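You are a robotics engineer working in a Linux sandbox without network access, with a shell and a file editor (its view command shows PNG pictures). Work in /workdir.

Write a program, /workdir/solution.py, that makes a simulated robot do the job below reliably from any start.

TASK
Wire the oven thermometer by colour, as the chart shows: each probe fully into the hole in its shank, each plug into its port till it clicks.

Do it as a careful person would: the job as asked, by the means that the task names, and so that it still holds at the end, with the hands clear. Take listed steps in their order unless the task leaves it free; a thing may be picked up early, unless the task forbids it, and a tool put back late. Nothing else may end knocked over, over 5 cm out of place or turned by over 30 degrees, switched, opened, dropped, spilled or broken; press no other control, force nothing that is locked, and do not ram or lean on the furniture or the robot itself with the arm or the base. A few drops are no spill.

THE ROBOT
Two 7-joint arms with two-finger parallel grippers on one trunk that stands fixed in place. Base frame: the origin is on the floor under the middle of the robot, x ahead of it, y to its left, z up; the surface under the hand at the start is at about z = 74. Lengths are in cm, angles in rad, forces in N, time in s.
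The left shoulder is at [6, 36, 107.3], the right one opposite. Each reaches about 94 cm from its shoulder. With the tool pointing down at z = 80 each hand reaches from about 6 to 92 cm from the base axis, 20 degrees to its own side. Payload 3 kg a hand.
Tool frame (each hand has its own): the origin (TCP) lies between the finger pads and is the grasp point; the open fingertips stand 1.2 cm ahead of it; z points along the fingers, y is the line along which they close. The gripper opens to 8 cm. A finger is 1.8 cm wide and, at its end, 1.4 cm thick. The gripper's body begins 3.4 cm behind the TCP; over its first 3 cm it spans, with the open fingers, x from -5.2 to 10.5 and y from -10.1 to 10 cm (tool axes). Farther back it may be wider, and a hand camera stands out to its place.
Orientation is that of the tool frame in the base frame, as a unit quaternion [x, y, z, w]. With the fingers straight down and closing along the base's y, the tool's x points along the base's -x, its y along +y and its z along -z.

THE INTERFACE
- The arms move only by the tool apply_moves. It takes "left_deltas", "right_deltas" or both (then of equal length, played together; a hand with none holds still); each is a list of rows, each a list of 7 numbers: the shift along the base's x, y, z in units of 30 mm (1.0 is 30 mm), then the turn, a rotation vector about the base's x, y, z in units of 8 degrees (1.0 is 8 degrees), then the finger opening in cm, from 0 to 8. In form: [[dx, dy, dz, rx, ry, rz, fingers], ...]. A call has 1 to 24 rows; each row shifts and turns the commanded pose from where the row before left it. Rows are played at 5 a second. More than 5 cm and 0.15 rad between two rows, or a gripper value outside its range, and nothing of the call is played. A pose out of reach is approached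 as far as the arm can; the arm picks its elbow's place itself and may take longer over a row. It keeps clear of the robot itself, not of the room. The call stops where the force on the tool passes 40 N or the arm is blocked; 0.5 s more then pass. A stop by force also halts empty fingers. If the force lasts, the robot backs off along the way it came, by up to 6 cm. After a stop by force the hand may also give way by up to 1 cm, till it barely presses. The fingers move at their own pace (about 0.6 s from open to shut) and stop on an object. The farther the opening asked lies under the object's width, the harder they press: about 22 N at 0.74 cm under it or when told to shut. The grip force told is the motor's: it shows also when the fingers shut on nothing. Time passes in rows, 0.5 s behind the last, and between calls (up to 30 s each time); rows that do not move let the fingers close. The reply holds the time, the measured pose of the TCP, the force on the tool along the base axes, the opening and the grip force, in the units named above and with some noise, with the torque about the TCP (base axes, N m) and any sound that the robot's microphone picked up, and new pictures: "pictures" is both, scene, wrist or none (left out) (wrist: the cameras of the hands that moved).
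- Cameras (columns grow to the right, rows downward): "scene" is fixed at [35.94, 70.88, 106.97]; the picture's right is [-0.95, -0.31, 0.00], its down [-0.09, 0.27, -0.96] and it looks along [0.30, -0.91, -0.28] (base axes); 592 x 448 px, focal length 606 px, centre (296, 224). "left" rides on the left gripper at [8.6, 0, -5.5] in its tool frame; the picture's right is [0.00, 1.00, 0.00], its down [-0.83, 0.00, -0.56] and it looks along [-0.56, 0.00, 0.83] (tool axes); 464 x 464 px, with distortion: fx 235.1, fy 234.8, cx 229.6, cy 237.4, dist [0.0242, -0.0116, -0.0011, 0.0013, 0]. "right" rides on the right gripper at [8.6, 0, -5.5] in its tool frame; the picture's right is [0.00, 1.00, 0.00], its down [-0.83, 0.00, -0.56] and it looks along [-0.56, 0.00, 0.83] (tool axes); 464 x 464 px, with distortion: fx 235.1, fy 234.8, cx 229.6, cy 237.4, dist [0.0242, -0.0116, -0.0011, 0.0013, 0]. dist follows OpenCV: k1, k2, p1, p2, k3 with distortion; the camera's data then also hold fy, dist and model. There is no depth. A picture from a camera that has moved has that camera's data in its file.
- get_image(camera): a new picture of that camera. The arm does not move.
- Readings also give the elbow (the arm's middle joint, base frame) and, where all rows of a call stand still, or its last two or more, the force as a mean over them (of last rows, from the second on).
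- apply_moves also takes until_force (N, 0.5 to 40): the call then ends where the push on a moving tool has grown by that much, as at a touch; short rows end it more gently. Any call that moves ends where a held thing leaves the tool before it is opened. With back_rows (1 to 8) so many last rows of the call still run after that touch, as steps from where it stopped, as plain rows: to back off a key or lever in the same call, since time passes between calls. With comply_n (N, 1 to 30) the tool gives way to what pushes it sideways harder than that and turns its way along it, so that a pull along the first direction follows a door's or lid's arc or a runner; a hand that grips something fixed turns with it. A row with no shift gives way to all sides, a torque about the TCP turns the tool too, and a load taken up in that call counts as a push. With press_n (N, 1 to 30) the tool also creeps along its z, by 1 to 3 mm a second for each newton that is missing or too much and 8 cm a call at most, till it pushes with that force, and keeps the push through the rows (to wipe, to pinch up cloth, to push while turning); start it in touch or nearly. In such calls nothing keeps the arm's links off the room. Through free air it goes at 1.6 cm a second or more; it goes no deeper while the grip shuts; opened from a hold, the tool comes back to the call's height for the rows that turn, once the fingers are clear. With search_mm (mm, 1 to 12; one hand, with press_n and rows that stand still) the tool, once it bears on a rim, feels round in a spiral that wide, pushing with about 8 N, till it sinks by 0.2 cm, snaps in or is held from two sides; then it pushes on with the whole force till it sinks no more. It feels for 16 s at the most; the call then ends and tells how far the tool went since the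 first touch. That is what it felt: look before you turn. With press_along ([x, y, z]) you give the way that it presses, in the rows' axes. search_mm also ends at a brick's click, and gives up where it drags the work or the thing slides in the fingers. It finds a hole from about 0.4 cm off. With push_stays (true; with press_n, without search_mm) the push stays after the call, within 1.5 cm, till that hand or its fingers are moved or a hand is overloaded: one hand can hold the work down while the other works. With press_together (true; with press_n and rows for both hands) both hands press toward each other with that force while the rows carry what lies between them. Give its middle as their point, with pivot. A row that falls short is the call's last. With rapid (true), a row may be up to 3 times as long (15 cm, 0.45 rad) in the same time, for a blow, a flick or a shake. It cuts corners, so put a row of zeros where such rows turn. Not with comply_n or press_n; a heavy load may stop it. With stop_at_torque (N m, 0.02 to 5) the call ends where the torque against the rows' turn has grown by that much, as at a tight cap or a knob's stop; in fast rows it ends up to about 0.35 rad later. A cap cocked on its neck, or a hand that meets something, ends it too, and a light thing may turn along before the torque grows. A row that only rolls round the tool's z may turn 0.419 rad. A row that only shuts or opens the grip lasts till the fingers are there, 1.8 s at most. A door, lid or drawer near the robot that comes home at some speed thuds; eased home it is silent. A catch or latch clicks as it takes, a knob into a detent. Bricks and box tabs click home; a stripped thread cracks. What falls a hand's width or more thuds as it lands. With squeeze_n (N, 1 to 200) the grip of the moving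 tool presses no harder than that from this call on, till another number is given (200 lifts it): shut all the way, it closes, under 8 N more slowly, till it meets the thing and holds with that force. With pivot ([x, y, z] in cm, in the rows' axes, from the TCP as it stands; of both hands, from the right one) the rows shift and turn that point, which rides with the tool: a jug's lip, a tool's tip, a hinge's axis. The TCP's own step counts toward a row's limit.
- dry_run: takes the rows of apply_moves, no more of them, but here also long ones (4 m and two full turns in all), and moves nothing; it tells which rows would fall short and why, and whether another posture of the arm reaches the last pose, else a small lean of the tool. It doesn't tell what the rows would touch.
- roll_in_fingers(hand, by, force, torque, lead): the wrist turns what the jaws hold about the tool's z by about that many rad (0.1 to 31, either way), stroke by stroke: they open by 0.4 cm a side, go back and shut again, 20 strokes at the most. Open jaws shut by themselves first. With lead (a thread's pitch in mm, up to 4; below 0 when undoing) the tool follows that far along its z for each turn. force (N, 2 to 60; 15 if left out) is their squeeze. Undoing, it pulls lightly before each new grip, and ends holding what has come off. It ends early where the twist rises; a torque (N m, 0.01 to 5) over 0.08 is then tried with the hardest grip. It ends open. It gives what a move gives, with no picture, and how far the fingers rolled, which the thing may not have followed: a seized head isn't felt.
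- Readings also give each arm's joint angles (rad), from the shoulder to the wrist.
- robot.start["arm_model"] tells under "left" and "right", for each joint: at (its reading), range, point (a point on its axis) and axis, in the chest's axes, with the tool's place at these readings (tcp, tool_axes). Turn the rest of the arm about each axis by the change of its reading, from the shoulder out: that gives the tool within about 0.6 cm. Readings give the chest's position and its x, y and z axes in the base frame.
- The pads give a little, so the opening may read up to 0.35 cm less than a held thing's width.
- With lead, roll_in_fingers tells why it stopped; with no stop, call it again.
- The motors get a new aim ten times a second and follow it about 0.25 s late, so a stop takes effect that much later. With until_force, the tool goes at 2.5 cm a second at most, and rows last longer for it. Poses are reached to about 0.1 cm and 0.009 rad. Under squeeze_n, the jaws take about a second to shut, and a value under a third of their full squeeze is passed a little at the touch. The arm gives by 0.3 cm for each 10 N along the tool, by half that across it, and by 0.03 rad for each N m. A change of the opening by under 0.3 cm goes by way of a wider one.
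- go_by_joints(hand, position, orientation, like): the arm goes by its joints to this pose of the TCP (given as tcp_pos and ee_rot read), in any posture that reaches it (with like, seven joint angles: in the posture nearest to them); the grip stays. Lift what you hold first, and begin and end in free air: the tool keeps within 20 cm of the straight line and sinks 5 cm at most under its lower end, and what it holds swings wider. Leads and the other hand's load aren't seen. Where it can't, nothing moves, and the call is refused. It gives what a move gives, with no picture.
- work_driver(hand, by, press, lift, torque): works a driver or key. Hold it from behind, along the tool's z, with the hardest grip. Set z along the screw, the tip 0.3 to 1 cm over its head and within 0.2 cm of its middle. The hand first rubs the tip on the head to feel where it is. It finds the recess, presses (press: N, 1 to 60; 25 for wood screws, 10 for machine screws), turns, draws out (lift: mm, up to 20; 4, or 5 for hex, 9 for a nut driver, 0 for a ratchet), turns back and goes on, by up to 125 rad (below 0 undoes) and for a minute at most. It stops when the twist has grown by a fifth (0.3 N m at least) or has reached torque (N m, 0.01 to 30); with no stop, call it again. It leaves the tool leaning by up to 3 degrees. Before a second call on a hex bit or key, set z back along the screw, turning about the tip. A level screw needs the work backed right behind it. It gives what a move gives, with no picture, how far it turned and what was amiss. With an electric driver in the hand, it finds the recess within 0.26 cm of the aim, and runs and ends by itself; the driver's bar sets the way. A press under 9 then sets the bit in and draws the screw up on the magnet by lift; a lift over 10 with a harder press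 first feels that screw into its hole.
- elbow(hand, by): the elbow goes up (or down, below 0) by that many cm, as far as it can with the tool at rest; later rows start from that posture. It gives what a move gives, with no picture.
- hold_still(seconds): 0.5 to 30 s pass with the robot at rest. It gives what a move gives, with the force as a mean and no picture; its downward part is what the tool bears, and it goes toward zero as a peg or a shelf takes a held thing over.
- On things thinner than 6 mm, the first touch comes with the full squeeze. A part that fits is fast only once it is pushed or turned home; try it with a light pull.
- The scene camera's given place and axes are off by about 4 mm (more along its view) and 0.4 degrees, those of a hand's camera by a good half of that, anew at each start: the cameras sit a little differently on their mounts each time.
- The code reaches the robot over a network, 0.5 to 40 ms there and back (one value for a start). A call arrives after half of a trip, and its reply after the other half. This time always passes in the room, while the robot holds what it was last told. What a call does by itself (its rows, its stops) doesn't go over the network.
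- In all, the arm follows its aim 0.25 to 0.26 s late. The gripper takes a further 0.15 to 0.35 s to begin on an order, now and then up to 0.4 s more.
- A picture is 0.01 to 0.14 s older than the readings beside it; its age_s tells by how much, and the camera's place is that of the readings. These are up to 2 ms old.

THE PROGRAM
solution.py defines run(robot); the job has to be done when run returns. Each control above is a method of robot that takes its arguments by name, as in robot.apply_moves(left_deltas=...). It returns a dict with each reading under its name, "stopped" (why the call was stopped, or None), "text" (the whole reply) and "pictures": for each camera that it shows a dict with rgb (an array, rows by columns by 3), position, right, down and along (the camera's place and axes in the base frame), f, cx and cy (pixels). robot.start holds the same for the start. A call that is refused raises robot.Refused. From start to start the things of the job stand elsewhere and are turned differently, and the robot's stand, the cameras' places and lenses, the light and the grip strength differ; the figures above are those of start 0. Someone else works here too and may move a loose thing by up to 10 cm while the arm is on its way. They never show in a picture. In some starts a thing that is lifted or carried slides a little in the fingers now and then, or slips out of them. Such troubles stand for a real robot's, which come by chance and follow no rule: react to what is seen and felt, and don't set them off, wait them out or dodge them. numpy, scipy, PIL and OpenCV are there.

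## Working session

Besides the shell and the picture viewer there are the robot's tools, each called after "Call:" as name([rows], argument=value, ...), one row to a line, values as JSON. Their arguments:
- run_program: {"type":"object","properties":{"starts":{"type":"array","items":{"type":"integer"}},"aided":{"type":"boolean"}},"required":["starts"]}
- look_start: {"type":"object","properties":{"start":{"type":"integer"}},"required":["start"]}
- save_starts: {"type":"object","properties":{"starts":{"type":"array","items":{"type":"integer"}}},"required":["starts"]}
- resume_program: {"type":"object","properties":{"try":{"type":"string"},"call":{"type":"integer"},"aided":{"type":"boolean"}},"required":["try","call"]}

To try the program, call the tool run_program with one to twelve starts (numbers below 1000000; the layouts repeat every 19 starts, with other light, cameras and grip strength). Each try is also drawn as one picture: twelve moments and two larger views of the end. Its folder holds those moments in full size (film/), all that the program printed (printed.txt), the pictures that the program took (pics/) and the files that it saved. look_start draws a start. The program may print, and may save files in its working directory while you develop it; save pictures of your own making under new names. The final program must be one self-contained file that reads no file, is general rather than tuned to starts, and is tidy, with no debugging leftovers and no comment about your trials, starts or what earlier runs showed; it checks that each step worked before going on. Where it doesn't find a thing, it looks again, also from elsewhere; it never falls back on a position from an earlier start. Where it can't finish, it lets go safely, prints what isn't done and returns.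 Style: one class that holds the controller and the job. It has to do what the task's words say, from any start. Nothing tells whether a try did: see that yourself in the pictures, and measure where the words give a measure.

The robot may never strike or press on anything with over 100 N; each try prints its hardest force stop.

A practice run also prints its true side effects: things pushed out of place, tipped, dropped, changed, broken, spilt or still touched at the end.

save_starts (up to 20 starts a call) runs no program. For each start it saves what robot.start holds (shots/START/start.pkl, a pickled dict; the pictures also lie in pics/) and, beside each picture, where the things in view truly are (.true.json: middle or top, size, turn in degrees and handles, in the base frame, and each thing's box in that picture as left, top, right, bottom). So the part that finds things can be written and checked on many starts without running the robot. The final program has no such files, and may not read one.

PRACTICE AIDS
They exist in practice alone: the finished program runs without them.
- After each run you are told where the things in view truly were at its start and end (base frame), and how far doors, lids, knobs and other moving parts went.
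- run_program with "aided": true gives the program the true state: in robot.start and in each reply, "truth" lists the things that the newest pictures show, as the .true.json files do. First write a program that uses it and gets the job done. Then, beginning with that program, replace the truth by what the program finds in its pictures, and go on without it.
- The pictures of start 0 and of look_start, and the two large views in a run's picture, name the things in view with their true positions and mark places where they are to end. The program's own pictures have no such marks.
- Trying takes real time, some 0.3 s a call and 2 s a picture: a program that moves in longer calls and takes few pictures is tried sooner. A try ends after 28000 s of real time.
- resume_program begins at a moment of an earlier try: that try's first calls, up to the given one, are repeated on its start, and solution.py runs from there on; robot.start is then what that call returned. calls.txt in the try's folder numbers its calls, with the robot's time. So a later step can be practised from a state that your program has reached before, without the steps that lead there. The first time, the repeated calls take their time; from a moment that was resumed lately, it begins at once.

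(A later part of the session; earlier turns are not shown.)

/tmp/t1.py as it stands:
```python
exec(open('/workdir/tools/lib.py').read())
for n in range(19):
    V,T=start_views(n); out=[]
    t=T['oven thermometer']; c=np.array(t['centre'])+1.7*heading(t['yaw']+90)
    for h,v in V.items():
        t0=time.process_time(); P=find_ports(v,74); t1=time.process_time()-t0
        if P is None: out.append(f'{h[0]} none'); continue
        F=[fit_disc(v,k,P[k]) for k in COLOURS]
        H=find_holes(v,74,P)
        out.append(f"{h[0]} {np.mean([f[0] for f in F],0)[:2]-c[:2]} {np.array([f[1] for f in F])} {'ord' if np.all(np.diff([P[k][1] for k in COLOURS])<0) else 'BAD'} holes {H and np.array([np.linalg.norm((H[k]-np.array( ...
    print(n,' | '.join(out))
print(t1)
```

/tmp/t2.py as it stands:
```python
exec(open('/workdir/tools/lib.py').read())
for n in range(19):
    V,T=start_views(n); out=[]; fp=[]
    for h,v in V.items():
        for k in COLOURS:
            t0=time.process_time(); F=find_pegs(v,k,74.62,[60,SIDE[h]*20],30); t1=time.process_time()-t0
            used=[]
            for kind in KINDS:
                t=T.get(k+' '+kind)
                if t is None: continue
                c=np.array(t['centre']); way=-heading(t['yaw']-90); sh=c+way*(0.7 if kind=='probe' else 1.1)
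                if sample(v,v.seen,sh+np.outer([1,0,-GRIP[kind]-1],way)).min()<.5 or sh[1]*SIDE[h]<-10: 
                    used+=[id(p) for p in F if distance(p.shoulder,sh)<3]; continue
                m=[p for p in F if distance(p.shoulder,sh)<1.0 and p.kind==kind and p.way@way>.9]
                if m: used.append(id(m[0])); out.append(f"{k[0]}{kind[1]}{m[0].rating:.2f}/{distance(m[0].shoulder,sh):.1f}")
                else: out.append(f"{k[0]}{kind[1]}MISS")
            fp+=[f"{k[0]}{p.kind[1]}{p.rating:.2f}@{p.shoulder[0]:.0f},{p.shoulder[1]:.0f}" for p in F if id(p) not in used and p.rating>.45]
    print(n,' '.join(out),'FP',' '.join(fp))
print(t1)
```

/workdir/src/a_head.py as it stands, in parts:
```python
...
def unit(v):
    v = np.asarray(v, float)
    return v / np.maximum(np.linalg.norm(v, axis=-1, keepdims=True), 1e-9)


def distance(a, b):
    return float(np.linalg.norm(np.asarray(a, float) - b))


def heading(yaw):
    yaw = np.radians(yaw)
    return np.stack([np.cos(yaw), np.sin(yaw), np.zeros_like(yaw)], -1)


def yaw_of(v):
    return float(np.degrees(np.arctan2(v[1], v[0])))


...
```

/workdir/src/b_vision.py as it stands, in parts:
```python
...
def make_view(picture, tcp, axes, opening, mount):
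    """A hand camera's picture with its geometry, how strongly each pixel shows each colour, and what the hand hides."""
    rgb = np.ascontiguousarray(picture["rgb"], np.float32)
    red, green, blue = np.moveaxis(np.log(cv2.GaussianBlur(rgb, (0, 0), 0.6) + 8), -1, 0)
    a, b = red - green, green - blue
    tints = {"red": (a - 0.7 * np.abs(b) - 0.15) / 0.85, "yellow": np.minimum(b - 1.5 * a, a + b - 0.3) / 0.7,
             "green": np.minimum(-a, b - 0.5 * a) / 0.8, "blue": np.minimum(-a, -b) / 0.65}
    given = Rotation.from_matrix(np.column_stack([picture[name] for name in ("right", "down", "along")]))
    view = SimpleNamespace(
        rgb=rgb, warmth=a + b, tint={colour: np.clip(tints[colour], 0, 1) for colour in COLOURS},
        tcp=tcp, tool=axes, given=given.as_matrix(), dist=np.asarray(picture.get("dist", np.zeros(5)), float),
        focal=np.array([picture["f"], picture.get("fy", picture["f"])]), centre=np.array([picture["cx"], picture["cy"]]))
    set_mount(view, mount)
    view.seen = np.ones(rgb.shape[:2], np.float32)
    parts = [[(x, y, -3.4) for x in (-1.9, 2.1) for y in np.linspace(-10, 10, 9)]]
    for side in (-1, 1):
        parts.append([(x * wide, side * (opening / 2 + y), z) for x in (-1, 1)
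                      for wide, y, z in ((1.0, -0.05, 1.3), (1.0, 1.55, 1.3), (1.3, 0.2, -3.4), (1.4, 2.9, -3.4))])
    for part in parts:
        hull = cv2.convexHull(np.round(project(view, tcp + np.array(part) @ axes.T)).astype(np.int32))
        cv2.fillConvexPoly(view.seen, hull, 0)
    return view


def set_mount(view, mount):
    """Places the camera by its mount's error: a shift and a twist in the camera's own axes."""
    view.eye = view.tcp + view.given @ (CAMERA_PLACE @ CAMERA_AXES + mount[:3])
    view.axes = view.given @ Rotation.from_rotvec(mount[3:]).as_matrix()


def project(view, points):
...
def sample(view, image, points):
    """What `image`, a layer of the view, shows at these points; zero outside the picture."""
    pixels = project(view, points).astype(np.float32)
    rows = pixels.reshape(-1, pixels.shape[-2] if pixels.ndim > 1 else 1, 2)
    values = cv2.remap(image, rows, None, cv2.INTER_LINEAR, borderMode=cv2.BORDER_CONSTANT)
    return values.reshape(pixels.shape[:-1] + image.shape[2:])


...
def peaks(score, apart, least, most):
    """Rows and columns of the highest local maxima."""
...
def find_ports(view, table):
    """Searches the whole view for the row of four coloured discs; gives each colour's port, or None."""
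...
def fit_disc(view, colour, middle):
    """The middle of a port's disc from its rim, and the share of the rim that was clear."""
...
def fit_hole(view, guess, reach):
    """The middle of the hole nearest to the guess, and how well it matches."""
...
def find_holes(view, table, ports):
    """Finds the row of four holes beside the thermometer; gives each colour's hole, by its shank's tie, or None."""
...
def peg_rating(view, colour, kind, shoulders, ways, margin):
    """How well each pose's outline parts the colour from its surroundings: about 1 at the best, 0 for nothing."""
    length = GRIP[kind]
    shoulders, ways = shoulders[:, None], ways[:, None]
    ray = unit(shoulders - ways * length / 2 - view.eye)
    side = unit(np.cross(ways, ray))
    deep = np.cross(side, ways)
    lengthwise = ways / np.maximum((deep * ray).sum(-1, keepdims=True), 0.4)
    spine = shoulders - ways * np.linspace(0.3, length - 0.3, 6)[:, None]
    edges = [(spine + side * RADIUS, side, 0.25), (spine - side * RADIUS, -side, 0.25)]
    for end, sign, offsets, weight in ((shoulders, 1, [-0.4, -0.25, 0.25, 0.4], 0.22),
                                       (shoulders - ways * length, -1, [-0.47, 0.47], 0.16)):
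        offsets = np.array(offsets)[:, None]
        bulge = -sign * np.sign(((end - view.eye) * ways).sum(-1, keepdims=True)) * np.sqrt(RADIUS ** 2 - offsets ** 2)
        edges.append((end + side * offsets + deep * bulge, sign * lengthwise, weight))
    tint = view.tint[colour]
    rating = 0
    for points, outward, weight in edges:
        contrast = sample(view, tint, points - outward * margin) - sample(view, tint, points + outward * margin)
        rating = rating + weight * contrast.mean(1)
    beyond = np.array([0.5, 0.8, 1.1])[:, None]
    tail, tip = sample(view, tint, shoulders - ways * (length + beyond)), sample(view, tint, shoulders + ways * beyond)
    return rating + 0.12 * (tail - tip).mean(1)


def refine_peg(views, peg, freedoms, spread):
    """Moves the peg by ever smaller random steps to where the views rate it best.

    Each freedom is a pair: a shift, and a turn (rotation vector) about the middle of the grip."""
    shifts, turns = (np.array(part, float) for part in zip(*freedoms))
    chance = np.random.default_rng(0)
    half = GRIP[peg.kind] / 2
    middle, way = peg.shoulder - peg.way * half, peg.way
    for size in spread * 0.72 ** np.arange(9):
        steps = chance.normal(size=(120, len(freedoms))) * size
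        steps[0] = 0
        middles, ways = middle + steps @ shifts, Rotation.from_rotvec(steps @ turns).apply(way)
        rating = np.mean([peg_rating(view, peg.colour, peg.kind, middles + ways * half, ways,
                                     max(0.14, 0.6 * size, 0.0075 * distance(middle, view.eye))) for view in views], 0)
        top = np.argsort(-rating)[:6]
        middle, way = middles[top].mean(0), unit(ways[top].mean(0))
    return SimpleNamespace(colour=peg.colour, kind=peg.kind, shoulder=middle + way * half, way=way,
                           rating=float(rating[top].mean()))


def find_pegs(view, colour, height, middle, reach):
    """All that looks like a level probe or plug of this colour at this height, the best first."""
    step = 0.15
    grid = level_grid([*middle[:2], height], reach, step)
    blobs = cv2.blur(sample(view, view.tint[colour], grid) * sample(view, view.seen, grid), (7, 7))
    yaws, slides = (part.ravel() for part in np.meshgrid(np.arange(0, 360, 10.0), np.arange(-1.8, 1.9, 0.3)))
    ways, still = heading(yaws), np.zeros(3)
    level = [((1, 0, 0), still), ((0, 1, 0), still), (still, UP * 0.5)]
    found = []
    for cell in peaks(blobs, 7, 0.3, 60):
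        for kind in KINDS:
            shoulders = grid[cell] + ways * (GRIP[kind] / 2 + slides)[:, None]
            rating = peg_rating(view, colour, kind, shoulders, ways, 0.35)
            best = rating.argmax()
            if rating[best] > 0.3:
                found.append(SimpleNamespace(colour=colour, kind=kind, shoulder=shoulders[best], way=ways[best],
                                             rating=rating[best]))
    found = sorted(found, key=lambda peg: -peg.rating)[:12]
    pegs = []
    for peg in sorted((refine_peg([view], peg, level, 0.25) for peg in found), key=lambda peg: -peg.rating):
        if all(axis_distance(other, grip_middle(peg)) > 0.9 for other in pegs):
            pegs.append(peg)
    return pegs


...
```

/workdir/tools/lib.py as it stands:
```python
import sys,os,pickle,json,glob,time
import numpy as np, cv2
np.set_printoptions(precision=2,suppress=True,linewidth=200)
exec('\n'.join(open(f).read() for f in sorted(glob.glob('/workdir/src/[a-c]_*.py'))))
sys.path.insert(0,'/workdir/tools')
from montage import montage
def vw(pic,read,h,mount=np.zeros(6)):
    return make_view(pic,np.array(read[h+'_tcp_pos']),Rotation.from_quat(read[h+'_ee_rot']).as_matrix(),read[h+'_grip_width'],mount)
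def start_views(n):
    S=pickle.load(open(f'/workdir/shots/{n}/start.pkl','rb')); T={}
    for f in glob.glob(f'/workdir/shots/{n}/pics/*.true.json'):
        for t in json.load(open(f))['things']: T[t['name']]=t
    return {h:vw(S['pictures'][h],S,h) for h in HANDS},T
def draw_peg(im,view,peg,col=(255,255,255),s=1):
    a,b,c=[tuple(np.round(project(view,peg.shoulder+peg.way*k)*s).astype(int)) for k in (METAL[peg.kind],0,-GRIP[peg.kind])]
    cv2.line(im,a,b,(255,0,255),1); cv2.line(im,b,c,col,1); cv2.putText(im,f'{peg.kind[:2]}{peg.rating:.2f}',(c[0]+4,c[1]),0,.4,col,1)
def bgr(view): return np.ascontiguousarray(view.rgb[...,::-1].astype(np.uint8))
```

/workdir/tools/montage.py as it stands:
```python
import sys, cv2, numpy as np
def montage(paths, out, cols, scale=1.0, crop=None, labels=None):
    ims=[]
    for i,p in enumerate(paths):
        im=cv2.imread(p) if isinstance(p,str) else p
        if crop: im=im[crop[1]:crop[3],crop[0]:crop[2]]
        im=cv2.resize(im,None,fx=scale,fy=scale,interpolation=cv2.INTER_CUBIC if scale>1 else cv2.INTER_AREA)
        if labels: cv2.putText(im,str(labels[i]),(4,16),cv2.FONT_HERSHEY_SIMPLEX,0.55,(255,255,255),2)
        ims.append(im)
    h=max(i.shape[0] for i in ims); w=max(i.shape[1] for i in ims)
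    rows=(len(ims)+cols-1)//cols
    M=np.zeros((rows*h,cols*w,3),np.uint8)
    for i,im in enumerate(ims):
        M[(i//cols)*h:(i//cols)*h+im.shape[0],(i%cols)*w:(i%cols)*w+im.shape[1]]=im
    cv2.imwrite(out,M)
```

View /workdir/view/a.png

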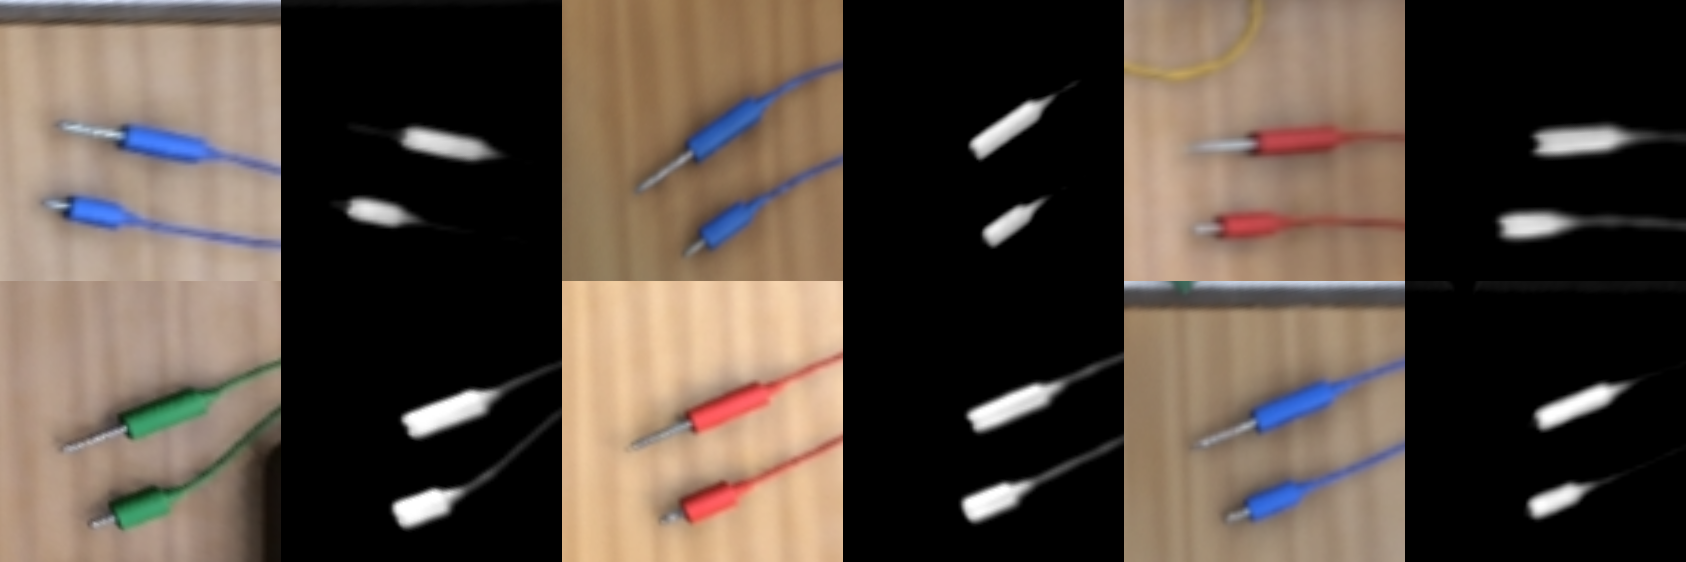

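```bash
cd /workdir && python3 - <<'EOF'
s=open('src/b_vision.py').read()
old=s[s.index("    spine = shoulders - ways * np.linspace"):s.index("def refine_peg")]
new='''    tint = view.tint[colour]

    def contrast(points, outward):
        return (sample(view, tint, points - outward * margin) - sample(view, tint, points + outward * margin)).mean(1)

    def face(end, sign, offsets):
        offsets = np.array(offsets)[:, None]
        bulge = -sign * np.sign(((end - view.eye) * ways).sum(-1, keepdims=True)) * np.sqrt(RADIUS ** 2 - offsets ** 2)
        return end + side * offsets + deep * bulge

    spine = shoulders - ways * np.linspace(0.3, length - 0.3, 6)[:, None]
    flanks = np.array([contrast(spine + sign * side * RADIUS, sign * side) for sign in (-1, 1)])
    front = contrast(face(shoulders, 1, [-0.4, -0.25, 0.25, 0.4]), lengthwise)
    rear = face(shoulders - ways * length, -1, [-0.47, 0.47])
    beyond = np.array([0.5, 0.8, 1.1])[:, None]
    relief = sample(view, tint, shoulders - ways * (length + beyond)) - sample(view, tint, shoulders + ways * beyond)
    longer = sample(view, tint, rear - lengthwise * 0.9).min(1)
    return (0.22 * flanks.mean(0) + 0.28 * flanks.min(0) + 0.22 * front + 0.16 * contrast(rear, -lengthwise)
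            + 0.12 * relief.mean(1) - 0.3 * longer)


'''
s=s.replace(old,new)
s=s.replace('"blue": np.minimum(-a, -b) / 0.65}','"blue": (np.minimum(-a, -b) + 0.15) / 0.75}')
s=s.replace('''    for cell in peaks(blobs, 7, 0.3, 60):
        for kind in KINDS:''','''    for cell in peaks(blobs, 7, 0.35, 80):
        for kind in KINDS:''')
open('src/b_vision.py','w').write(s)
EOF
sed -i 's/p.rating>.45/p.rating>.5/' /tmp/t2.py; python3 /tmp/t2.py
sed -i "s/t=T\['oven thermometer'\]; c=/t=T.get('oven thermometer',dict(centre=[0,0,0],yaw=0)); c=/" /tmp/t1.py; python3 /tmp/t1.py
```

```text
0 rr0.88/0.1 rl0.89/0.1 yr0.89/0.2 yl0.87/0.2 gr0.88/0.4 gl0.86/0.5 br0.84/0.5 bl0.88/0.5 FP rl0.51@62,-2 yl0.56@66,39 yl0.54@62,-5 yl0.52@59,46 gl0.59@62,-9 rr0.59@80,5 rl0.54@60,1 yl0.75@53,6 yl0.53@80,-1 gl0.52@60,-5
1 rr0.85/0.3 rl0.91/0.3 yr0.76/0.3 yl0.79/0.3 gr0.98/0.3 br0.69/0.4 bl0.74/0.4 FP rl0.51@86,17 yl0.63@66,9 yl0.53@70,50 gl0.59@65,4 gl0.57@66,8
2 rr0.95/0.3 rl0.93/0.3 yr0.64/0.2 yl0.81/0.2 br0.75/0.4 bl0.76/0.4 FP rl0.52@89,18 rl0.50@74,16 yl0.55@58,9 yl0.53@75,8 gl0.59@56,5 yl0.66@74,12
3 rr0.69/0.3 rl0.73/0.2 yr0.90/0.4 gr0.79/0.2 gl0.83/0.2 br0.83/0.1 bl0.87/0.1 FP rl0.54@59,3 rl0.50@82,8 yl0.67@82,1 gl0.66@68,-4 gl0.58@82,-10 rl0.53@81,10 yl0.55@62,3 gl0.55@69,3 gl0.52@62,-1
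4 rr0.74/0.1 rl0.80/0.0 yr0.87/0.1 yl0.92/0.0 gr0.81/0.4 gl0.82/0.4 br0.66/0.4 bl0.64/0.4 FP rl0.55@87,11 rl0.52@55,45 yl0.56@56,-2 yl0.53@59,46 yl0.52@87,7 gl0.58@56,-5 gl0.53@87,3 rl0.54@57,5 yl0.60@57,2 gl0.55@59,-3
5 rr0.74/0.3 rl0.79/0.2 yr0.79/0.3 yl0.80/0.2 gr0.80/0.4 gl0.87/0.4 br0.65/0.3 bl0.69/0.3 FP rl0.56@89,13 yl0.60@61,45 yl0.53@58,1 gl0.55@58,-3 gl0.51@89,5 yl0.63@75,6 yl0.51@58,3 gl0.55@58,-0
6 rr0.77/0.4 rl0.82/0.4 yr0.88/0.5 yl0.88/0.4 gr0.89/0.4 gl0.90/0.3 brMISS bl0.66/0.2 FP rl0.52@64,40 yl0.56@69,42 yl0.55@64,47 yl0.51@67,-4 gl0.62@65,-9 rl0.60@65,3 rr0.55@88,10 yl0.56@65,-0 gl0.55@67,-5 bl0.65@64,-31
7 rr0.77/0.3 rl0.81/0.4 yr0.84/0.3 yl0.79/0.3 grMISS gl0.75/0.2 brMISS bl0.53/0.2 FP rl0.59@55,-9 rl0.59@89,6 yl0.53@61,34 yl0.53@53,42 yl0.52@89,2 rr0.61@74,2 rl0.56@54,-4 yl0.60@54,-7 yl0.51@88,9 gl0.71@53,-30 gl0.56@54,-10 gl0.53@88,5 bl0.54@59,-42
8 rr0.83/0.2 rl0.92/0.3 yr0.89/0.1 yl0.91/0.2 gr0.88/0.2 gl0.92/0.1 br0.76/0.3 bl0.74/0.3 FP rl0.57@88,18 rl0.56@56,6 yl0.62@56,3 yl0.54@61,45 gl0.66@56,-1 rl0.57@56,8 yl0.55@54,6 gl0.54@56,2
9 rrMISS rl0.77/0.0 yr0.89/0.1 yl0.90/0.2 gr0.82/0.1 gl0.88/0.2 brMISS bl0.66/0.1 FP rl0.72@64,22 rl0.62@89,7 yl0.63@89,4 yl0.58@54,-4 yl0.57@53,46 gl0.62@89,-0 gl0.61@55,-7 rl0.57@54,3 rr0.53@74,7 yl0.54@87,9 gl0.52@89,6 bl0.69@47,-33
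10 rr0.75/0.2 rl0.82/0.2 yr0.77/0.1 yl0.75/0.2 gr0.98/0.5 gl0.99/0.6 br0.85/0.5 bl0.90/0.5 FP rl0.52@61,13 gl0.60@61,7
11 yr0.87/0.4 yl0.92/0.5 gr0.97/0.4 gl0.98/0.5 br0.75/0.5 bl0.72/0.5 FP yl0.56@53,-2 yl0.55@74,-0 gl0.59@55,-5 gl0.50@88,2 rl0.57@54,6 yl0.60@54,3 yl0.57@76,6 gl0.52@54,-0
12 yr0.85/0.2 yl0.88/0.2 gr0.98/0.2 br0.74/0.2 bl0.85/0.2 FP rl0.53@62,8 yl0.53@64,51 gl0.64@60,1 yl0.54@60,8 yl0.52@81,13 gl0.56@60,5
13 rrMISS rl0.72/0.2 yr0.85/0.1 yl0.81/0.2 gl0.86/0.2 gr0.78/0.1 gl0.82/0.2 br0.77/0.3 bl0.76/0.2 FP rl0.69@69,29 rl0.53@68,8 rl0.51@62,46 yl0.60@67,2 yl0.56@70,44 gl0.62@67,-1 yl0.70@67,8 gl0.68@67,5
14 rr0.97/0.2 rl0.97/0.2 yr0.94/0.2 yl0.95/0.1 br0.85/0.4 FP rl0.53@52,2 yl0.57@74,-1 gl0.62@75,-8 rl0.61@55,7 yl0.58@53,4 yl0.57@88,10 yl0.53@74,3 gl0.57@88,6
15 rr0.88/0.4 rl0.90/0.4 yr0.96/0.8 yl0.95/0.6 FP rl0.55@56,12 rl0.50@77,22 yl0.58@51,9 yl0.55@56,9 gl0.66@55,6 gl0.62@56,11 gl0.51@75,9
16 rrMISS rl0.69/0.3 yr0.89/0.4 yl0.90/0.5 gr0.92/0.2 gl0.91/0.2 br0.64/0.1 bl0.70/0.2 FP rl0.67@69,28 rl0.58@60,3 rl0.52@81,10 yl0.60@81,-1 yl0.60@60,-0 yl0.52@64,46 gl0.70@62,-3 yl0.71@81,7 gl0.63@59,2
17 rrMISS rl0.64/0.4 yr0.93/0.1 yl0.93/0.2 gr0.85/0.2 gl0.91/0.3 br0.80/0.4 bl0.84/0.3 FP rl0.62@71,31 rl0.54@59,10 yl0.66@59,7 gl0.66@61,4 gl0.56@61,7
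18 rr0.74/0.4 rl0.81/0.3 gr0.81/0.1 gl0.83/0.1 br0.62/0.2 bl0.58/0.2 FP rl0.58@59,-1 yl0.53@80,-0 gl0.54@80,-8 rl0.62@60,5 yl0.63@59,2 gl0.55@58,-1
0.09304495800000012
0 l [-0.01 -0.17] [1. 1. 1. 1.] ord holes [ 0.2  -1.   -1.    0.31] | r [0.38 0.13] [1. 1. 1. 1.] ord holes [ 0.37 -1.   -1.    0.34]
1 l [-0.27  0.03] [1.   0.78 1.   1.  ] ord holes None | r [-0.12  0.08] [1.  0.8 1.  1. ] ord holes [ 0.12  0.17 -1.    0.21]
2 l [56.06  6.69] [1. 1. 1. 1.] ord holes [ 0.09 -1.    0.16  0.49] | r none
3 l none | r [59.7 -0.8] [1. 1. 1. 1.] ord holes [-1 -1 -1 -1]
4 l [0.   0.11] [1. 1. 1. 1.] ord holes [ 0.04  0.1   0.1  -1.  ] | r [ 0.28 -0.29] [1. 1. 1. 1.] ord holes None
5 l [-0.21  0.18] [1. 1. 1. 1.] ord holes [ 0.37  0.34 -1.    0.35] | r [0.14 0.23] [0.65 1.   1.   1.  ] ord holes None
6 l [ 0.03 -0.4 ] [1. 1. 1. 1.] ord holes [-1.   -1.    0.63  0.87] | r [-0.14 -0.03] [1. 1. 1. 1.] ord holes None
7 l [ 54.84 -12.39] [1. 1. 1. 1.] ord holes [ 0.06 -1.   -1.   -1.  ] | r [ 54.44 -12.81] [1. 1. 1. 1.] ord holes [ 0.37 -1.   -1.   -1.  ]
8 l [54.07  1.05] [1.   1.   1.   0.88] ord holes None | r [54.27  0.9 ] [1. 1. 1. 1.] ord holes [ 0.2  -1.   -1.    0.26]
9 l [-0.04  0.19] [1. 1. 1. 1.] ord holes [ 0.22  0.23 -1.    0.4 ] | r [ 0.16 -0.11] [1. 1. 1. 1.] ord holes [ 0.29  0.27 -1.    0.17]
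10 l [-0.1  -0.04] [1. 1. 1. 1.] ord holes None | r none
11 l [-0.1  -0.59] [1.   1.   1.   0.68] ord holes [ 0.44  0.52 -1.    0.38] | r [-0.35 -0.38] [1. 1. 1. 1.] ord holes [ 0.52  0.52 -1.    0.58]
12 l [0.13 0.16] [1. 1. 1. 1.] ord holes [ 0.06 -1.    0.12  0.16] | r [-0.28 -0.1 ] [1. 1. 1. 1.] ord holes [ 0.41 -1.    0.48  0.44]
13 l [-0.18 -0.09] [1. 1. 1. 1.] ord holes [-1.   -1.    0.27  0.27] | r none
14 l none | r [54.21 -1.41] [0.62 1.   1.   1.  ] ord holes [ 0.57 -1.   -1.    0.31]
15 l [55.64  8.11] [1.   1.   0.62 1.  ] ord holes [ 0.55 -1.   -1.    0.94] | r none
16 l [-0.26 -0.33] [1. 1. 1. 1.] ord holes [-1.   -1.    0.43  0.59] | r none
17 l [0.1  0.26] [1.   1.   1.   0.88] ord holes None | r [-0.12  0.26] [1. 1. 1. 1.] ord holes [-1.   -1.   -1.    0.07]
18 l none | r [57.88 -4.29] [1. 1. 1. 1.] ord holes None
0.07227046500000078
```

```bash
cd /workdir && cat > /tmp/t4.py <<'EOF'
exec(open('/workdir/tools/lib.py').read())
still=np.zeros(3); level = [((1, 0, 0), still), ((0, 1, 0), still), (still, UP * 0.5)]
for n,h,k in((7,'right','blue'),(9,'right','blue'),(17,'left','red'),(7,'right','green'),(9,'left','red')):
    V,T=start_views(n); v=V[h]; t=T[k+' probe'];c=np.array(t['centre']); way=-heading(t['yaw']-90); sh=c+way*.7
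    p=refine_peg([v],SimpleNamespace(colour=k,kind='probe',shoulder=sh,way=way),level,.25); print(n,k,p.rating,p.shoulder-sh,distance(sh,v.eye))
    print([(q.kind,round(q.rating,2),(q.shoulder-sh)@way,q.way@way) for q in find_pegs(v,k,74.62,c,4)])
EOF
python3 /tmp/t4.py
```

```text
7 blue 0.5062773823738098 [-0.14 -0.02  0.  ] 44.093465295125874
[('plug', 0.54, np.float64(-0.05657578148642272), np.float64(0.994580326751686)), ('plug', 0.53, np.float64(2.1653337692055414), np.float64(0.9999952728114603))]
9 blue 0.6703071594238281 [0.02 0.17 0.  ] 38.69468045245053
[('plug', 0.69, np.float64(-0.03189691578786442), np.float64(0.9952302475730272)), ('plug', 0.66, np.float64(2.086856825310406), np.float64(0.999856426134458))]
17 red 0.6035924553871155 [0.39 0.12 0.  ] 43.71637710616383
[('plug', 0.64, np.float64(1.6290475076068582), np.float64(0.9997590342526135)), ('plug', 0.62, np.float64(-0.6336210071074097), np.float64(0.9987150700681242))]
7 green 0.7075536847114563 [-0.11 -0.1   0.  ] 41.469183123853426
[('plug', 0.75, np.float64(2.1072139901029527), np.float64(0.999999923989542)), ('probe', 0.71, np.float64(0.12109913994194706), np.float64(0.9999607932546393))]
9 red 0.7223048210144043 [0.01 0.07 0.  ] 37.23709380080431
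[('plug', 0.77, np.float64(2.063463457029316), np.float64(0.9999958758004825)), ('plug', 0.72, np.float64(-0.1126719717761607), np.float64(0.9978396461567687))]
```

```bash
cd /workdir && python3 - <<'EOF'
s=open('src/b_vision.py').read()
s=s.replace('''    longer = sample(view, tint, rear - lengthwise * 0.9).min(1)
''','''    longer = sample(view, tint, np.concatenate([shoulders - ways * (length + 1.05) + side * [[-0.33], [0.33]],
                                                shoulders + ways * 0.9 + side * [[-0.33], [0.33]]], 1))
''').replace("- 0.3 * longer)","\n            - 0.45 * longer.reshape(-1, 2, 2).min(2).sum(1))")
s=s.replace("+ 0.12 * relief.mean(1) \n            - 0.45","+ 0.12 * relief.mean(1) - 0.45")
open('src/b_vision.py','w').write(s)
EOF
sed -i 's/p.rating>.5/p.rating>.56/' /tmp/t2.py; python3 /tmp/t2.py
```

```text
0 rr0.85/0.1 rl0.85/0.1 yr0.84/0.3 yl0.85/0.3 gr0.87/0.5 gl0.86/0.5 br0.80/0.5 bl0.86/0.5 FP yl0.56@66,39 gl0.59@62,-9 rr0.59@80,5 yl0.72@53,6
1 rr0.83/0.3 rl0.88/0.3 yr0.74/0.3 yl0.77/0.3 gr0.97/0.3 br0.63/0.4 bl0.69/0.3 FP yl0.63@66,9 gl0.59@65,4 gl0.58@64,8
2 rr0.94/0.3 rl0.92/0.3 yr0.63/0.2 yl0.80/0.2 br0.69/0.5 bl0.72/0.4 FP gl0.59@56,5 yl0.66@74,12
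3 rr0.68/0.3 rl0.72/0.2 yr0.89/0.4 gr0.78/0.2 gl0.82/0.1 br0.80/0.1 bl0.84/0.1 FP yl0.67@82,1 gl0.66@68,-4
4 rr0.71/0.1 rl0.78/0.1 yr0.85/0.0 yl0.90/0.1 gr0.79/0.4 gl0.82/0.4 br0.62/0.4 bl0.61/0.4 FP gl0.58@56,-5 yl0.60@57,2
5 rr0.71/0.2 rl0.76/0.2 yr0.79/0.3 yl0.79/0.2 gr0.74/0.3 gl0.83/0.4 br0.52/0.2 bl0.58/0.5 FP yl0.60@61,45 yl0.61@75,6
6 rr0.75/0.3 rl0.81/0.3 yr0.84/0.3 yl0.86/0.3 gr0.87/0.3 gl0.90/0.3 br0.60/0.3 bl0.61/0.2 FP gl0.62@65,-9 rl0.60@65,3 yl0.56@65,-0
7 rr0.75/0.3 rl0.78/0.3 yr0.80/0.4 yl0.77/0.3 gr0.70/0.1 gl0.73/0.2 brMISS bl0.46/0.2 FP rl0.59@55,-9 rr0.61@74,2 yl0.60@54,-7 gl0.56@54,-10
8 rr0.81/0.2 rl0.89/0.2 yr0.86/0.0 yl0.89/0.2 gr0.87/0.2 gl0.91/0.2 br0.71/0.3 bl0.71/0.2 FP yl0.62@56,3 gl0.66@56,-1 rl0.57@56,8
9 rr0.72/0.1 rl0.75/0.0 yr0.85/0.1 yl0.85/0.2 gr0.79/0.2 gl0.88/0.2 br0.67/0.1 bl0.65/0.1 FP yl0.61@89,4 yl0.58@54,-4 yl0.57@53,46 gl0.61@55,-7 rl0.57@54,3
10 rr0.74/0.3 rl0.81/0.3 yr0.74/0.1 yl0.72/0.2 gr0.98/0.5 gl0.99/0.6 br0.82/0.5 bl0.89/0.5 FP gl0.60@61,7
11 yr0.83/0.4 yl0.90/0.5 gr0.97/0.5 gl0.98/0.3 br0.68/0.4 bl0.67/0.5 FP gl0.59@55,-5 rl0.57@54,6 yl0.60@54,3
12 yr0.81/0.1 yl0.84/0.1 gr0.97/0.2 br0.68/0.1 bl0.81/0.2 FP gl0.64@60,1
13 rr0.66/0.3 rl0.71/0.2 yr0.81/0.1 yl0.80/0.2 gl0.86/0.2 gr0.78/0.1 gl0.82/0.2 br0.74/0.2 bl0.73/0.2 FP yl0.60@67,2 yl0.56@70,44 gl0.62@67,-1 yl0.70@67,8 gl0.68@67,5
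14 rr0.97/0.2 rl0.96/0.2 yr0.93/0.2 yl0.95/0.1 br0.81/0.4 FP yl0.57@74,-1 gl0.57@75,-7 rl0.61@55,7 yl0.58@53,4
15 rr0.85/0.4 rl0.89/0.4 yr0.94/0.8 yl0.93/0.7 FP gl0.66@55,6 gl0.62@56,11
16 rr0.66/0.3 rl0.68/0.3 yr0.86/0.4 yl0.88/0.5 gr0.90/0.2 gl0.91/0.2 br0.60/0.2 bl0.66/0.2 FP rl0.58@60,3 yl0.60@81,-1 yl0.60@60,-0 gl0.70@62,-3 yl0.68@81,7 gl0.63@59,2
17 rr0.58/0.5 rl0.62/0.4 yr0.89/0.2 yl0.91/0.2 gr0.82/0.2 gl0.89/0.3 br0.74/0.4 bl0.80/0.3 FP yl0.66@59,7 gl0.66@61,4
18 rr0.72/0.4 rl0.79/0.3 gr0.80/0.1 gl0.82/0.1 br0.59/0.2 bl0.54/0.2 FP rl0.58@59,-1 rl0.62@60,5 yl0.63@59,2
0.10856371599999903
```

```bash
cd /workdir && cat > src/c_calib.py <<'EOF'

# --------------------------------------------------------------------------------------------------- calibration

def port_row(middle, yaw, ranks):
    return middle + np.outer(ranks - 1.5, heading(yaw)) * PORT_PITCH


def row_pose(ports):
    """The middle and direction of the row of ports, and each colour's rank along it."""
    places = np.array([ports[colour] for colour in COLOURS])
    middle = places.mean(0)
    way = np.linalg.svd(places - middle)[2][0]
    way = way * np.sign(way[1])
    return middle, yaw_of(way), np.argsort(np.argsort(places @ way))


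def fit_mount(views, ports, holes):
    """Finds the camera's mounting error together with the ports and holes from several views of them.

    Gives the mount, the ports and the holes, or None where the views do not agree."""
    middle, yaw, ranks = row_pose(ports)
    state = np.concatenate([np.zeros(6), middle, [yaw], *(holes[colour] for colour in COLOURS)])

    def marks(values):
        for view in views:
            set_mount(view, values[:6])
        return np.vstack([port_row(values[6:9], values[9], ranks), values[10:].reshape(4, 3)])

    def errors(values):
        points = marks(values)
        misses = (np.array([project(view, points) for view in views]) - pixels)[found]
        heights = points[4:, 2] - values[8] - HOLE_HEIGHT + PORT_HEIGHT
        return np.concatenate([misses.ravel(), values[:3] / 1.5, values[3:6] * 30, heights * 2])

    for stage in range(3):
        points = marks(state)
        pixels, found = np.zeros((len(views), 8, 2)), np.zeros((len(views), 8), bool)
        for i, view in enumerate(views):
            rough = (find_ports(view, state[8] - PORT_HEIGHT) if stage == 0 else None) or dict(zip(COLOURS, points))
            fits = [fit_disc(view, colour, rough[colour]) for colour in COLOURS]
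            fits += [fit_hole(view, hole, 0.9) for hole in points[4:]]
            pixels[i] = project(view, np.array([place for place, _ in fits]))
            steep = unit(view.eye - points)[:, 2] > 0.55
            found[i] = steep & (np.array([quality for _, quality in fits]) > [0.8] * 4 + [0.6 if stage else 2] * 4)
        if found.sum() < 2 * len(views):
            return None
        state = least_squares(errors, state, loss="soft_l1", f_scale=0.25, x_scale="jac").x
    if np.percentile(np.abs(errors(state)[:2 * found.sum()]), 80) > 0.45 or found.any(1).sum() < 4:
        return None
    points = marks(state)
    return state[:6], dict(zip(COLOURS, points[:4])), dict(zip(COLOURS, points[4:]))

EOF
cat > /tmp/t5.py <<'EOF'
exec(open('/workdir/tools/lib.py').read())
np.set_printoptions(precision=3)
L=pickle.load(open('runs/004_start0/log.pkl','rb'))
for h in HANDS:
    V=[vw(e['pic'],e['read'],h) for e in L[:12] if e['cam']==h]
    P=find_ports(V[0],74); print([find_holes(v,74,P) is not None for v in V]); H=find_holes(V[4],74,P)
    t=time.process_time(); m,P,H=fit_mount(V,P,H); print(time.process_time()-t,m[:3],np.degrees(m[3:])); print(np.array(list(P.values())+list(H.values())))
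    for v in V: print(np.array([fit_disc(v,k,P[k])[0]-P[k] for k in COLOURS])[:,:2].ravel(),np.array([[*(fit_hole(v,H[k],1)[0]-H[k])[:2],fit_hole(v,H[k],1)[1]] for k in COLOURS]).round(2).ravel())
EOF
python3 /tmp/t5.py
```

```text
[True, False, True, True, True, True]
0.8727320650000001 [ 0.01  -0.15   0.064] [0.011 0.246 0.02 ]
[[   60.141    -1.076    77.063]
 [   59.951    -4.17     77.063]
 [   59.76     -7.265    77.063]
 [   59.569   -10.359    77.063]
 [ 8528.556 -9455.579    79.763]
 [ -275.903 -2269.06     79.763]
 [   70.893    -8.289    79.77 ]
 [   70.392   -15.06     79.783]]
[-0.008 -0.004 -0.    -0.006 -0.004 -0.002 -0.003 -0.004] [-0.96 -0.96  0.   -0.96 -0.96  0.   -0.01 -0.    0.76  0.01 -0.01  0.68]
[ 0.001  0.001  0.002 -0.001  0.001 -0.002  0.001  0.002] [-0.96 -0.96  0.   -0.96 -0.96  0.    0.01 -0.    0.78 -0.96 -0.96 -0.  ]
[-0.007  0.008  0.001  0.01  -0.007  0.005 -0.004  0.006] [-0.96 -0.96  0.   -0.96 -0.96  0.    0.01 -0.01  0.79  0.01 -0.01  0.76]
[ 0.007 -0.003  0.006 -0.003  0.001 -0.003 -0.001 -0.002] [-0.96 -0.96  0.   -0.96 -0.96  0.   -0.01  0.01  0.8  -0.    0.01  0.66]
[-0.    -0.003  0.002 -0.005  0.001 -0.003  0.003 -0.001] [-0.96 -0.96  0.   -0.96 -0.96  0.    0.   -0.    0.82 -0.   -0.    0.84]
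[-0.002  0.     0.001  0.003  0.001  0.003 -0.002  0.007] [-0.96 -0.96  0.   -0.96 -0.96  0.   -0.02  0.    0.82 -0.01  0.    0.85]
[True, True, True, True, True, True]
1.0235286550000007 [-0.169 -0.214 -0.462] [ 0.144 -0.056 -0.213]
[[   60.113    -1.077    77.195]
 [   59.931    -4.171    77.195]
 [   59.748    -7.266    77.195]
 [   59.566   -10.361    77.195]
 [ 8390.494 -7249.572    79.895]
 [-4908.302  3382.173    79.895]
 [   70.891    -8.255    79.917]
 [   70.404   -15.049    79.942]]
[-0.008 -0.001 -0.002 -0.002 -0.004 -0.001 -0.006 -0.005] [-0.96 -0.96  0.   -0.96 -0.96  0.   -0.01 -0.    0.8  -0.02  0.01  0.79]
[-0.001  0.005 -0.001 -0.    -0.001 -0.002  0.002 -0.006] [-0.96 -0.96  0.   -0.96 -0.96  0.    0.01  0.    0.85  0.01  0.    0.82]
[ 0.01  -0.015  0.005 -0.021  0.005 -0.02   0.002 -0.019] [-0.96 -0.96  0.   -0.96 -0.96  0.   -0.01 -0.01  0.87 -0.01 -0.01  0.86]
[0.007 0.007 0.006 0.007 0.    0.012 0.001 0.014] [-0.96 -0.96  0.   -0.96 -0.96  0.    0.    0.01  0.86 -0.01  0.02  0.81]
[ 0.003  0.014  0.004  0.01   0.003  0.002  0.003 -0.003] [-0.96 -0.96  0.   -0.96 -0.96  0.    0.01  0.    0.86  0.02 -0.    0.83]
[-0.004  0.003 -0.007 -0.005 -0.009 -0.012 -0.01  -0.02 ] [-0.96 -0.96  0.   -0.96 -0.96  0.   -0.02 -0.    0.77  0.01 -0.03  0.76]
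```

```bash
cd /workdir && python3 - <<'EOF'
s=open('src/c_calib.py').read()
s=s[:s.index('def fit_mount')]+'''def fit_mounts(views, ports, holes):
    """Finds both cameras' mounting errors together with the ports and holes, from several views with each hand.

    Gives the mounts, the ports and the holes, or None where the views do not agree."""
    middle, yaw, ranks = row_pose(ports)
    first = state = np.concatenate([np.zeros(12), middle, [yaw], *(holes[colour] for colour in COLOURS)])
    pull = np.concatenate([[0.7, 0.7, 0.7, 30, 30, 30] * 2, np.full(16, 0.02)])
    taken = [view for hand in HANDS for view in views[hand]]

    def marks(values):
        for hand, mount in zip(HANDS, values[:12].reshape(2, 6)):
            for view in views[hand]:
                set_mount(view, mount)
        return np.vstack([port_row(values[12:15], values[15], ranks), values[16:].reshape(4, 3)])

    def errors(values):
        points = marks(values)
        misses = (np.array([project(view, points) for view in taken]) - pixels)[found]
        heights = points[4:, 2] - points[0, 2] - HOLE_HEIGHT + PORT_HEIGHT
        return np.concatenate([misses.ravel(), (values - first) * pull, heights * 2])

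    for stage in range(3):
        points = marks(state)
        pixels, found = np.zeros((len(taken), 8, 2)), np.zeros((len(taken), 8), bool)
        for i, view in enumerate(taken):
            rough = (find_ports(view, points[0, 2] - PORT_HEIGHT) if stage == 0 else None) or dict(zip(COLOURS, points))
            fits = [fit_disc(view, colour, rough[colour]) for colour in COLOURS]
            fits += [fit_hole(view, hole, 1.1) for hole in points[4:]]
            pixels[i] = project(view, np.array([place for place, _ in fits]))
            steep = unit(view.eye - points)[:, 2] > 0.5
            found[i] = steep & (np.array([quality for _, quality in fits]) > [0.8] * 4 + [0.6 if stage else 2] * 4)
        if found.sum() < 2 * len(taken):
            return None
        state = least_squares(errors, state, loss="soft_l1", f_scale=0.25, x_scale=np.clip(0.2 / pull, 0, 0.5)).x
    misses = np.abs(errors(state)[:2 * found.sum()])
    if np.percentile(misses, 85) > 0.5:
        return None
    points = marks(state)
    dev("fit", found.sum(1), np.percentile(misses, [50, 85, 100]), state[:12] * np.tile([1, 1, 1, 57, 57, 57], 2))  # DEV
    return dict(zip(HANDS, state[:12].reshape(2, 6))), dict(zip(COLOURS, points[:4])), dict(zip(COLOURS, points[4:]))

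'''
open('src/c_calib.py','w').write(s)
EOF
echo "def dev(*a): print(*a)" >> tools/lib.py
cat > /tmp/t5.py <<'EOF'
exec(open('/workdir/tools/lib.py').read())
np.set_printoptions(precision=3)
L=pickle.load(open('runs/004_start0/log.pkl','rb'))
V={h:[vw(e['pic'],e['read'],h) for e in L[:12] if e['cam']==h] for h in HANDS}
for PORT_PITCH in (3.09,3.1,3.11):
    P=find_ports(V['left'][0],74); H=find_holes(V['left'][4],74,P)
    t=time.process_time(); m,P,H=fit_mounts(V,P,H); print(time.process_time()-t); print(np.array(list(P.values())+list(H.values()))[[0,3,4,5,6,7]].ravel())
EOF
python3 /tmp/t5.py
```

```text
fit [8 7 8 8 8 8 8 7 8 8 8 8] [0.079 0.175 0.394] [-0.005 -0.155  0.057 -0.035  0.28   0.033 -0.147 -0.261 -0.328  0.182 -0.15  -0.064]
1.525733117
[ 60.145  -1.087  77.091  59.573 -10.339  77.091  71.876   5.29   79.792  71.372  -1.499  79.804  70.878  -8.278  79.808  70.384 -15.052  79.812]
fit [8 7 8 8 8 8 8 7 8 8 8 8] [0.058 0.167 0.383] [ 0.01  -0.158  0.038 -0.037  0.249  0.021 -0.161 -0.263 -0.347  0.184 -0.12  -0.064]
1.5940606300000004
[ 60.137  -1.073  77.082  59.564 -10.355  77.082  71.88    5.302  79.788  71.377  -1.494  79.8    70.883  -8.281  79.804  70.388 -15.063  79.811]
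fit [8 7 8 8 8 8 8 7 8 8 8 8] [0.074 0.172 0.46 ] [ 0.024 -0.162  0.019 -0.041  0.218  0.01  -0.175 -0.266 -0.367  0.18  -0.09  -0.062]
1.5962504599999994
[ 60.129  -1.059  77.073  59.555 -10.371  77.073  71.884   5.313  79.785  71.382  -1.489  79.798  70.889  -8.285  79.8    70.391 -15.074  79.81 ]
```

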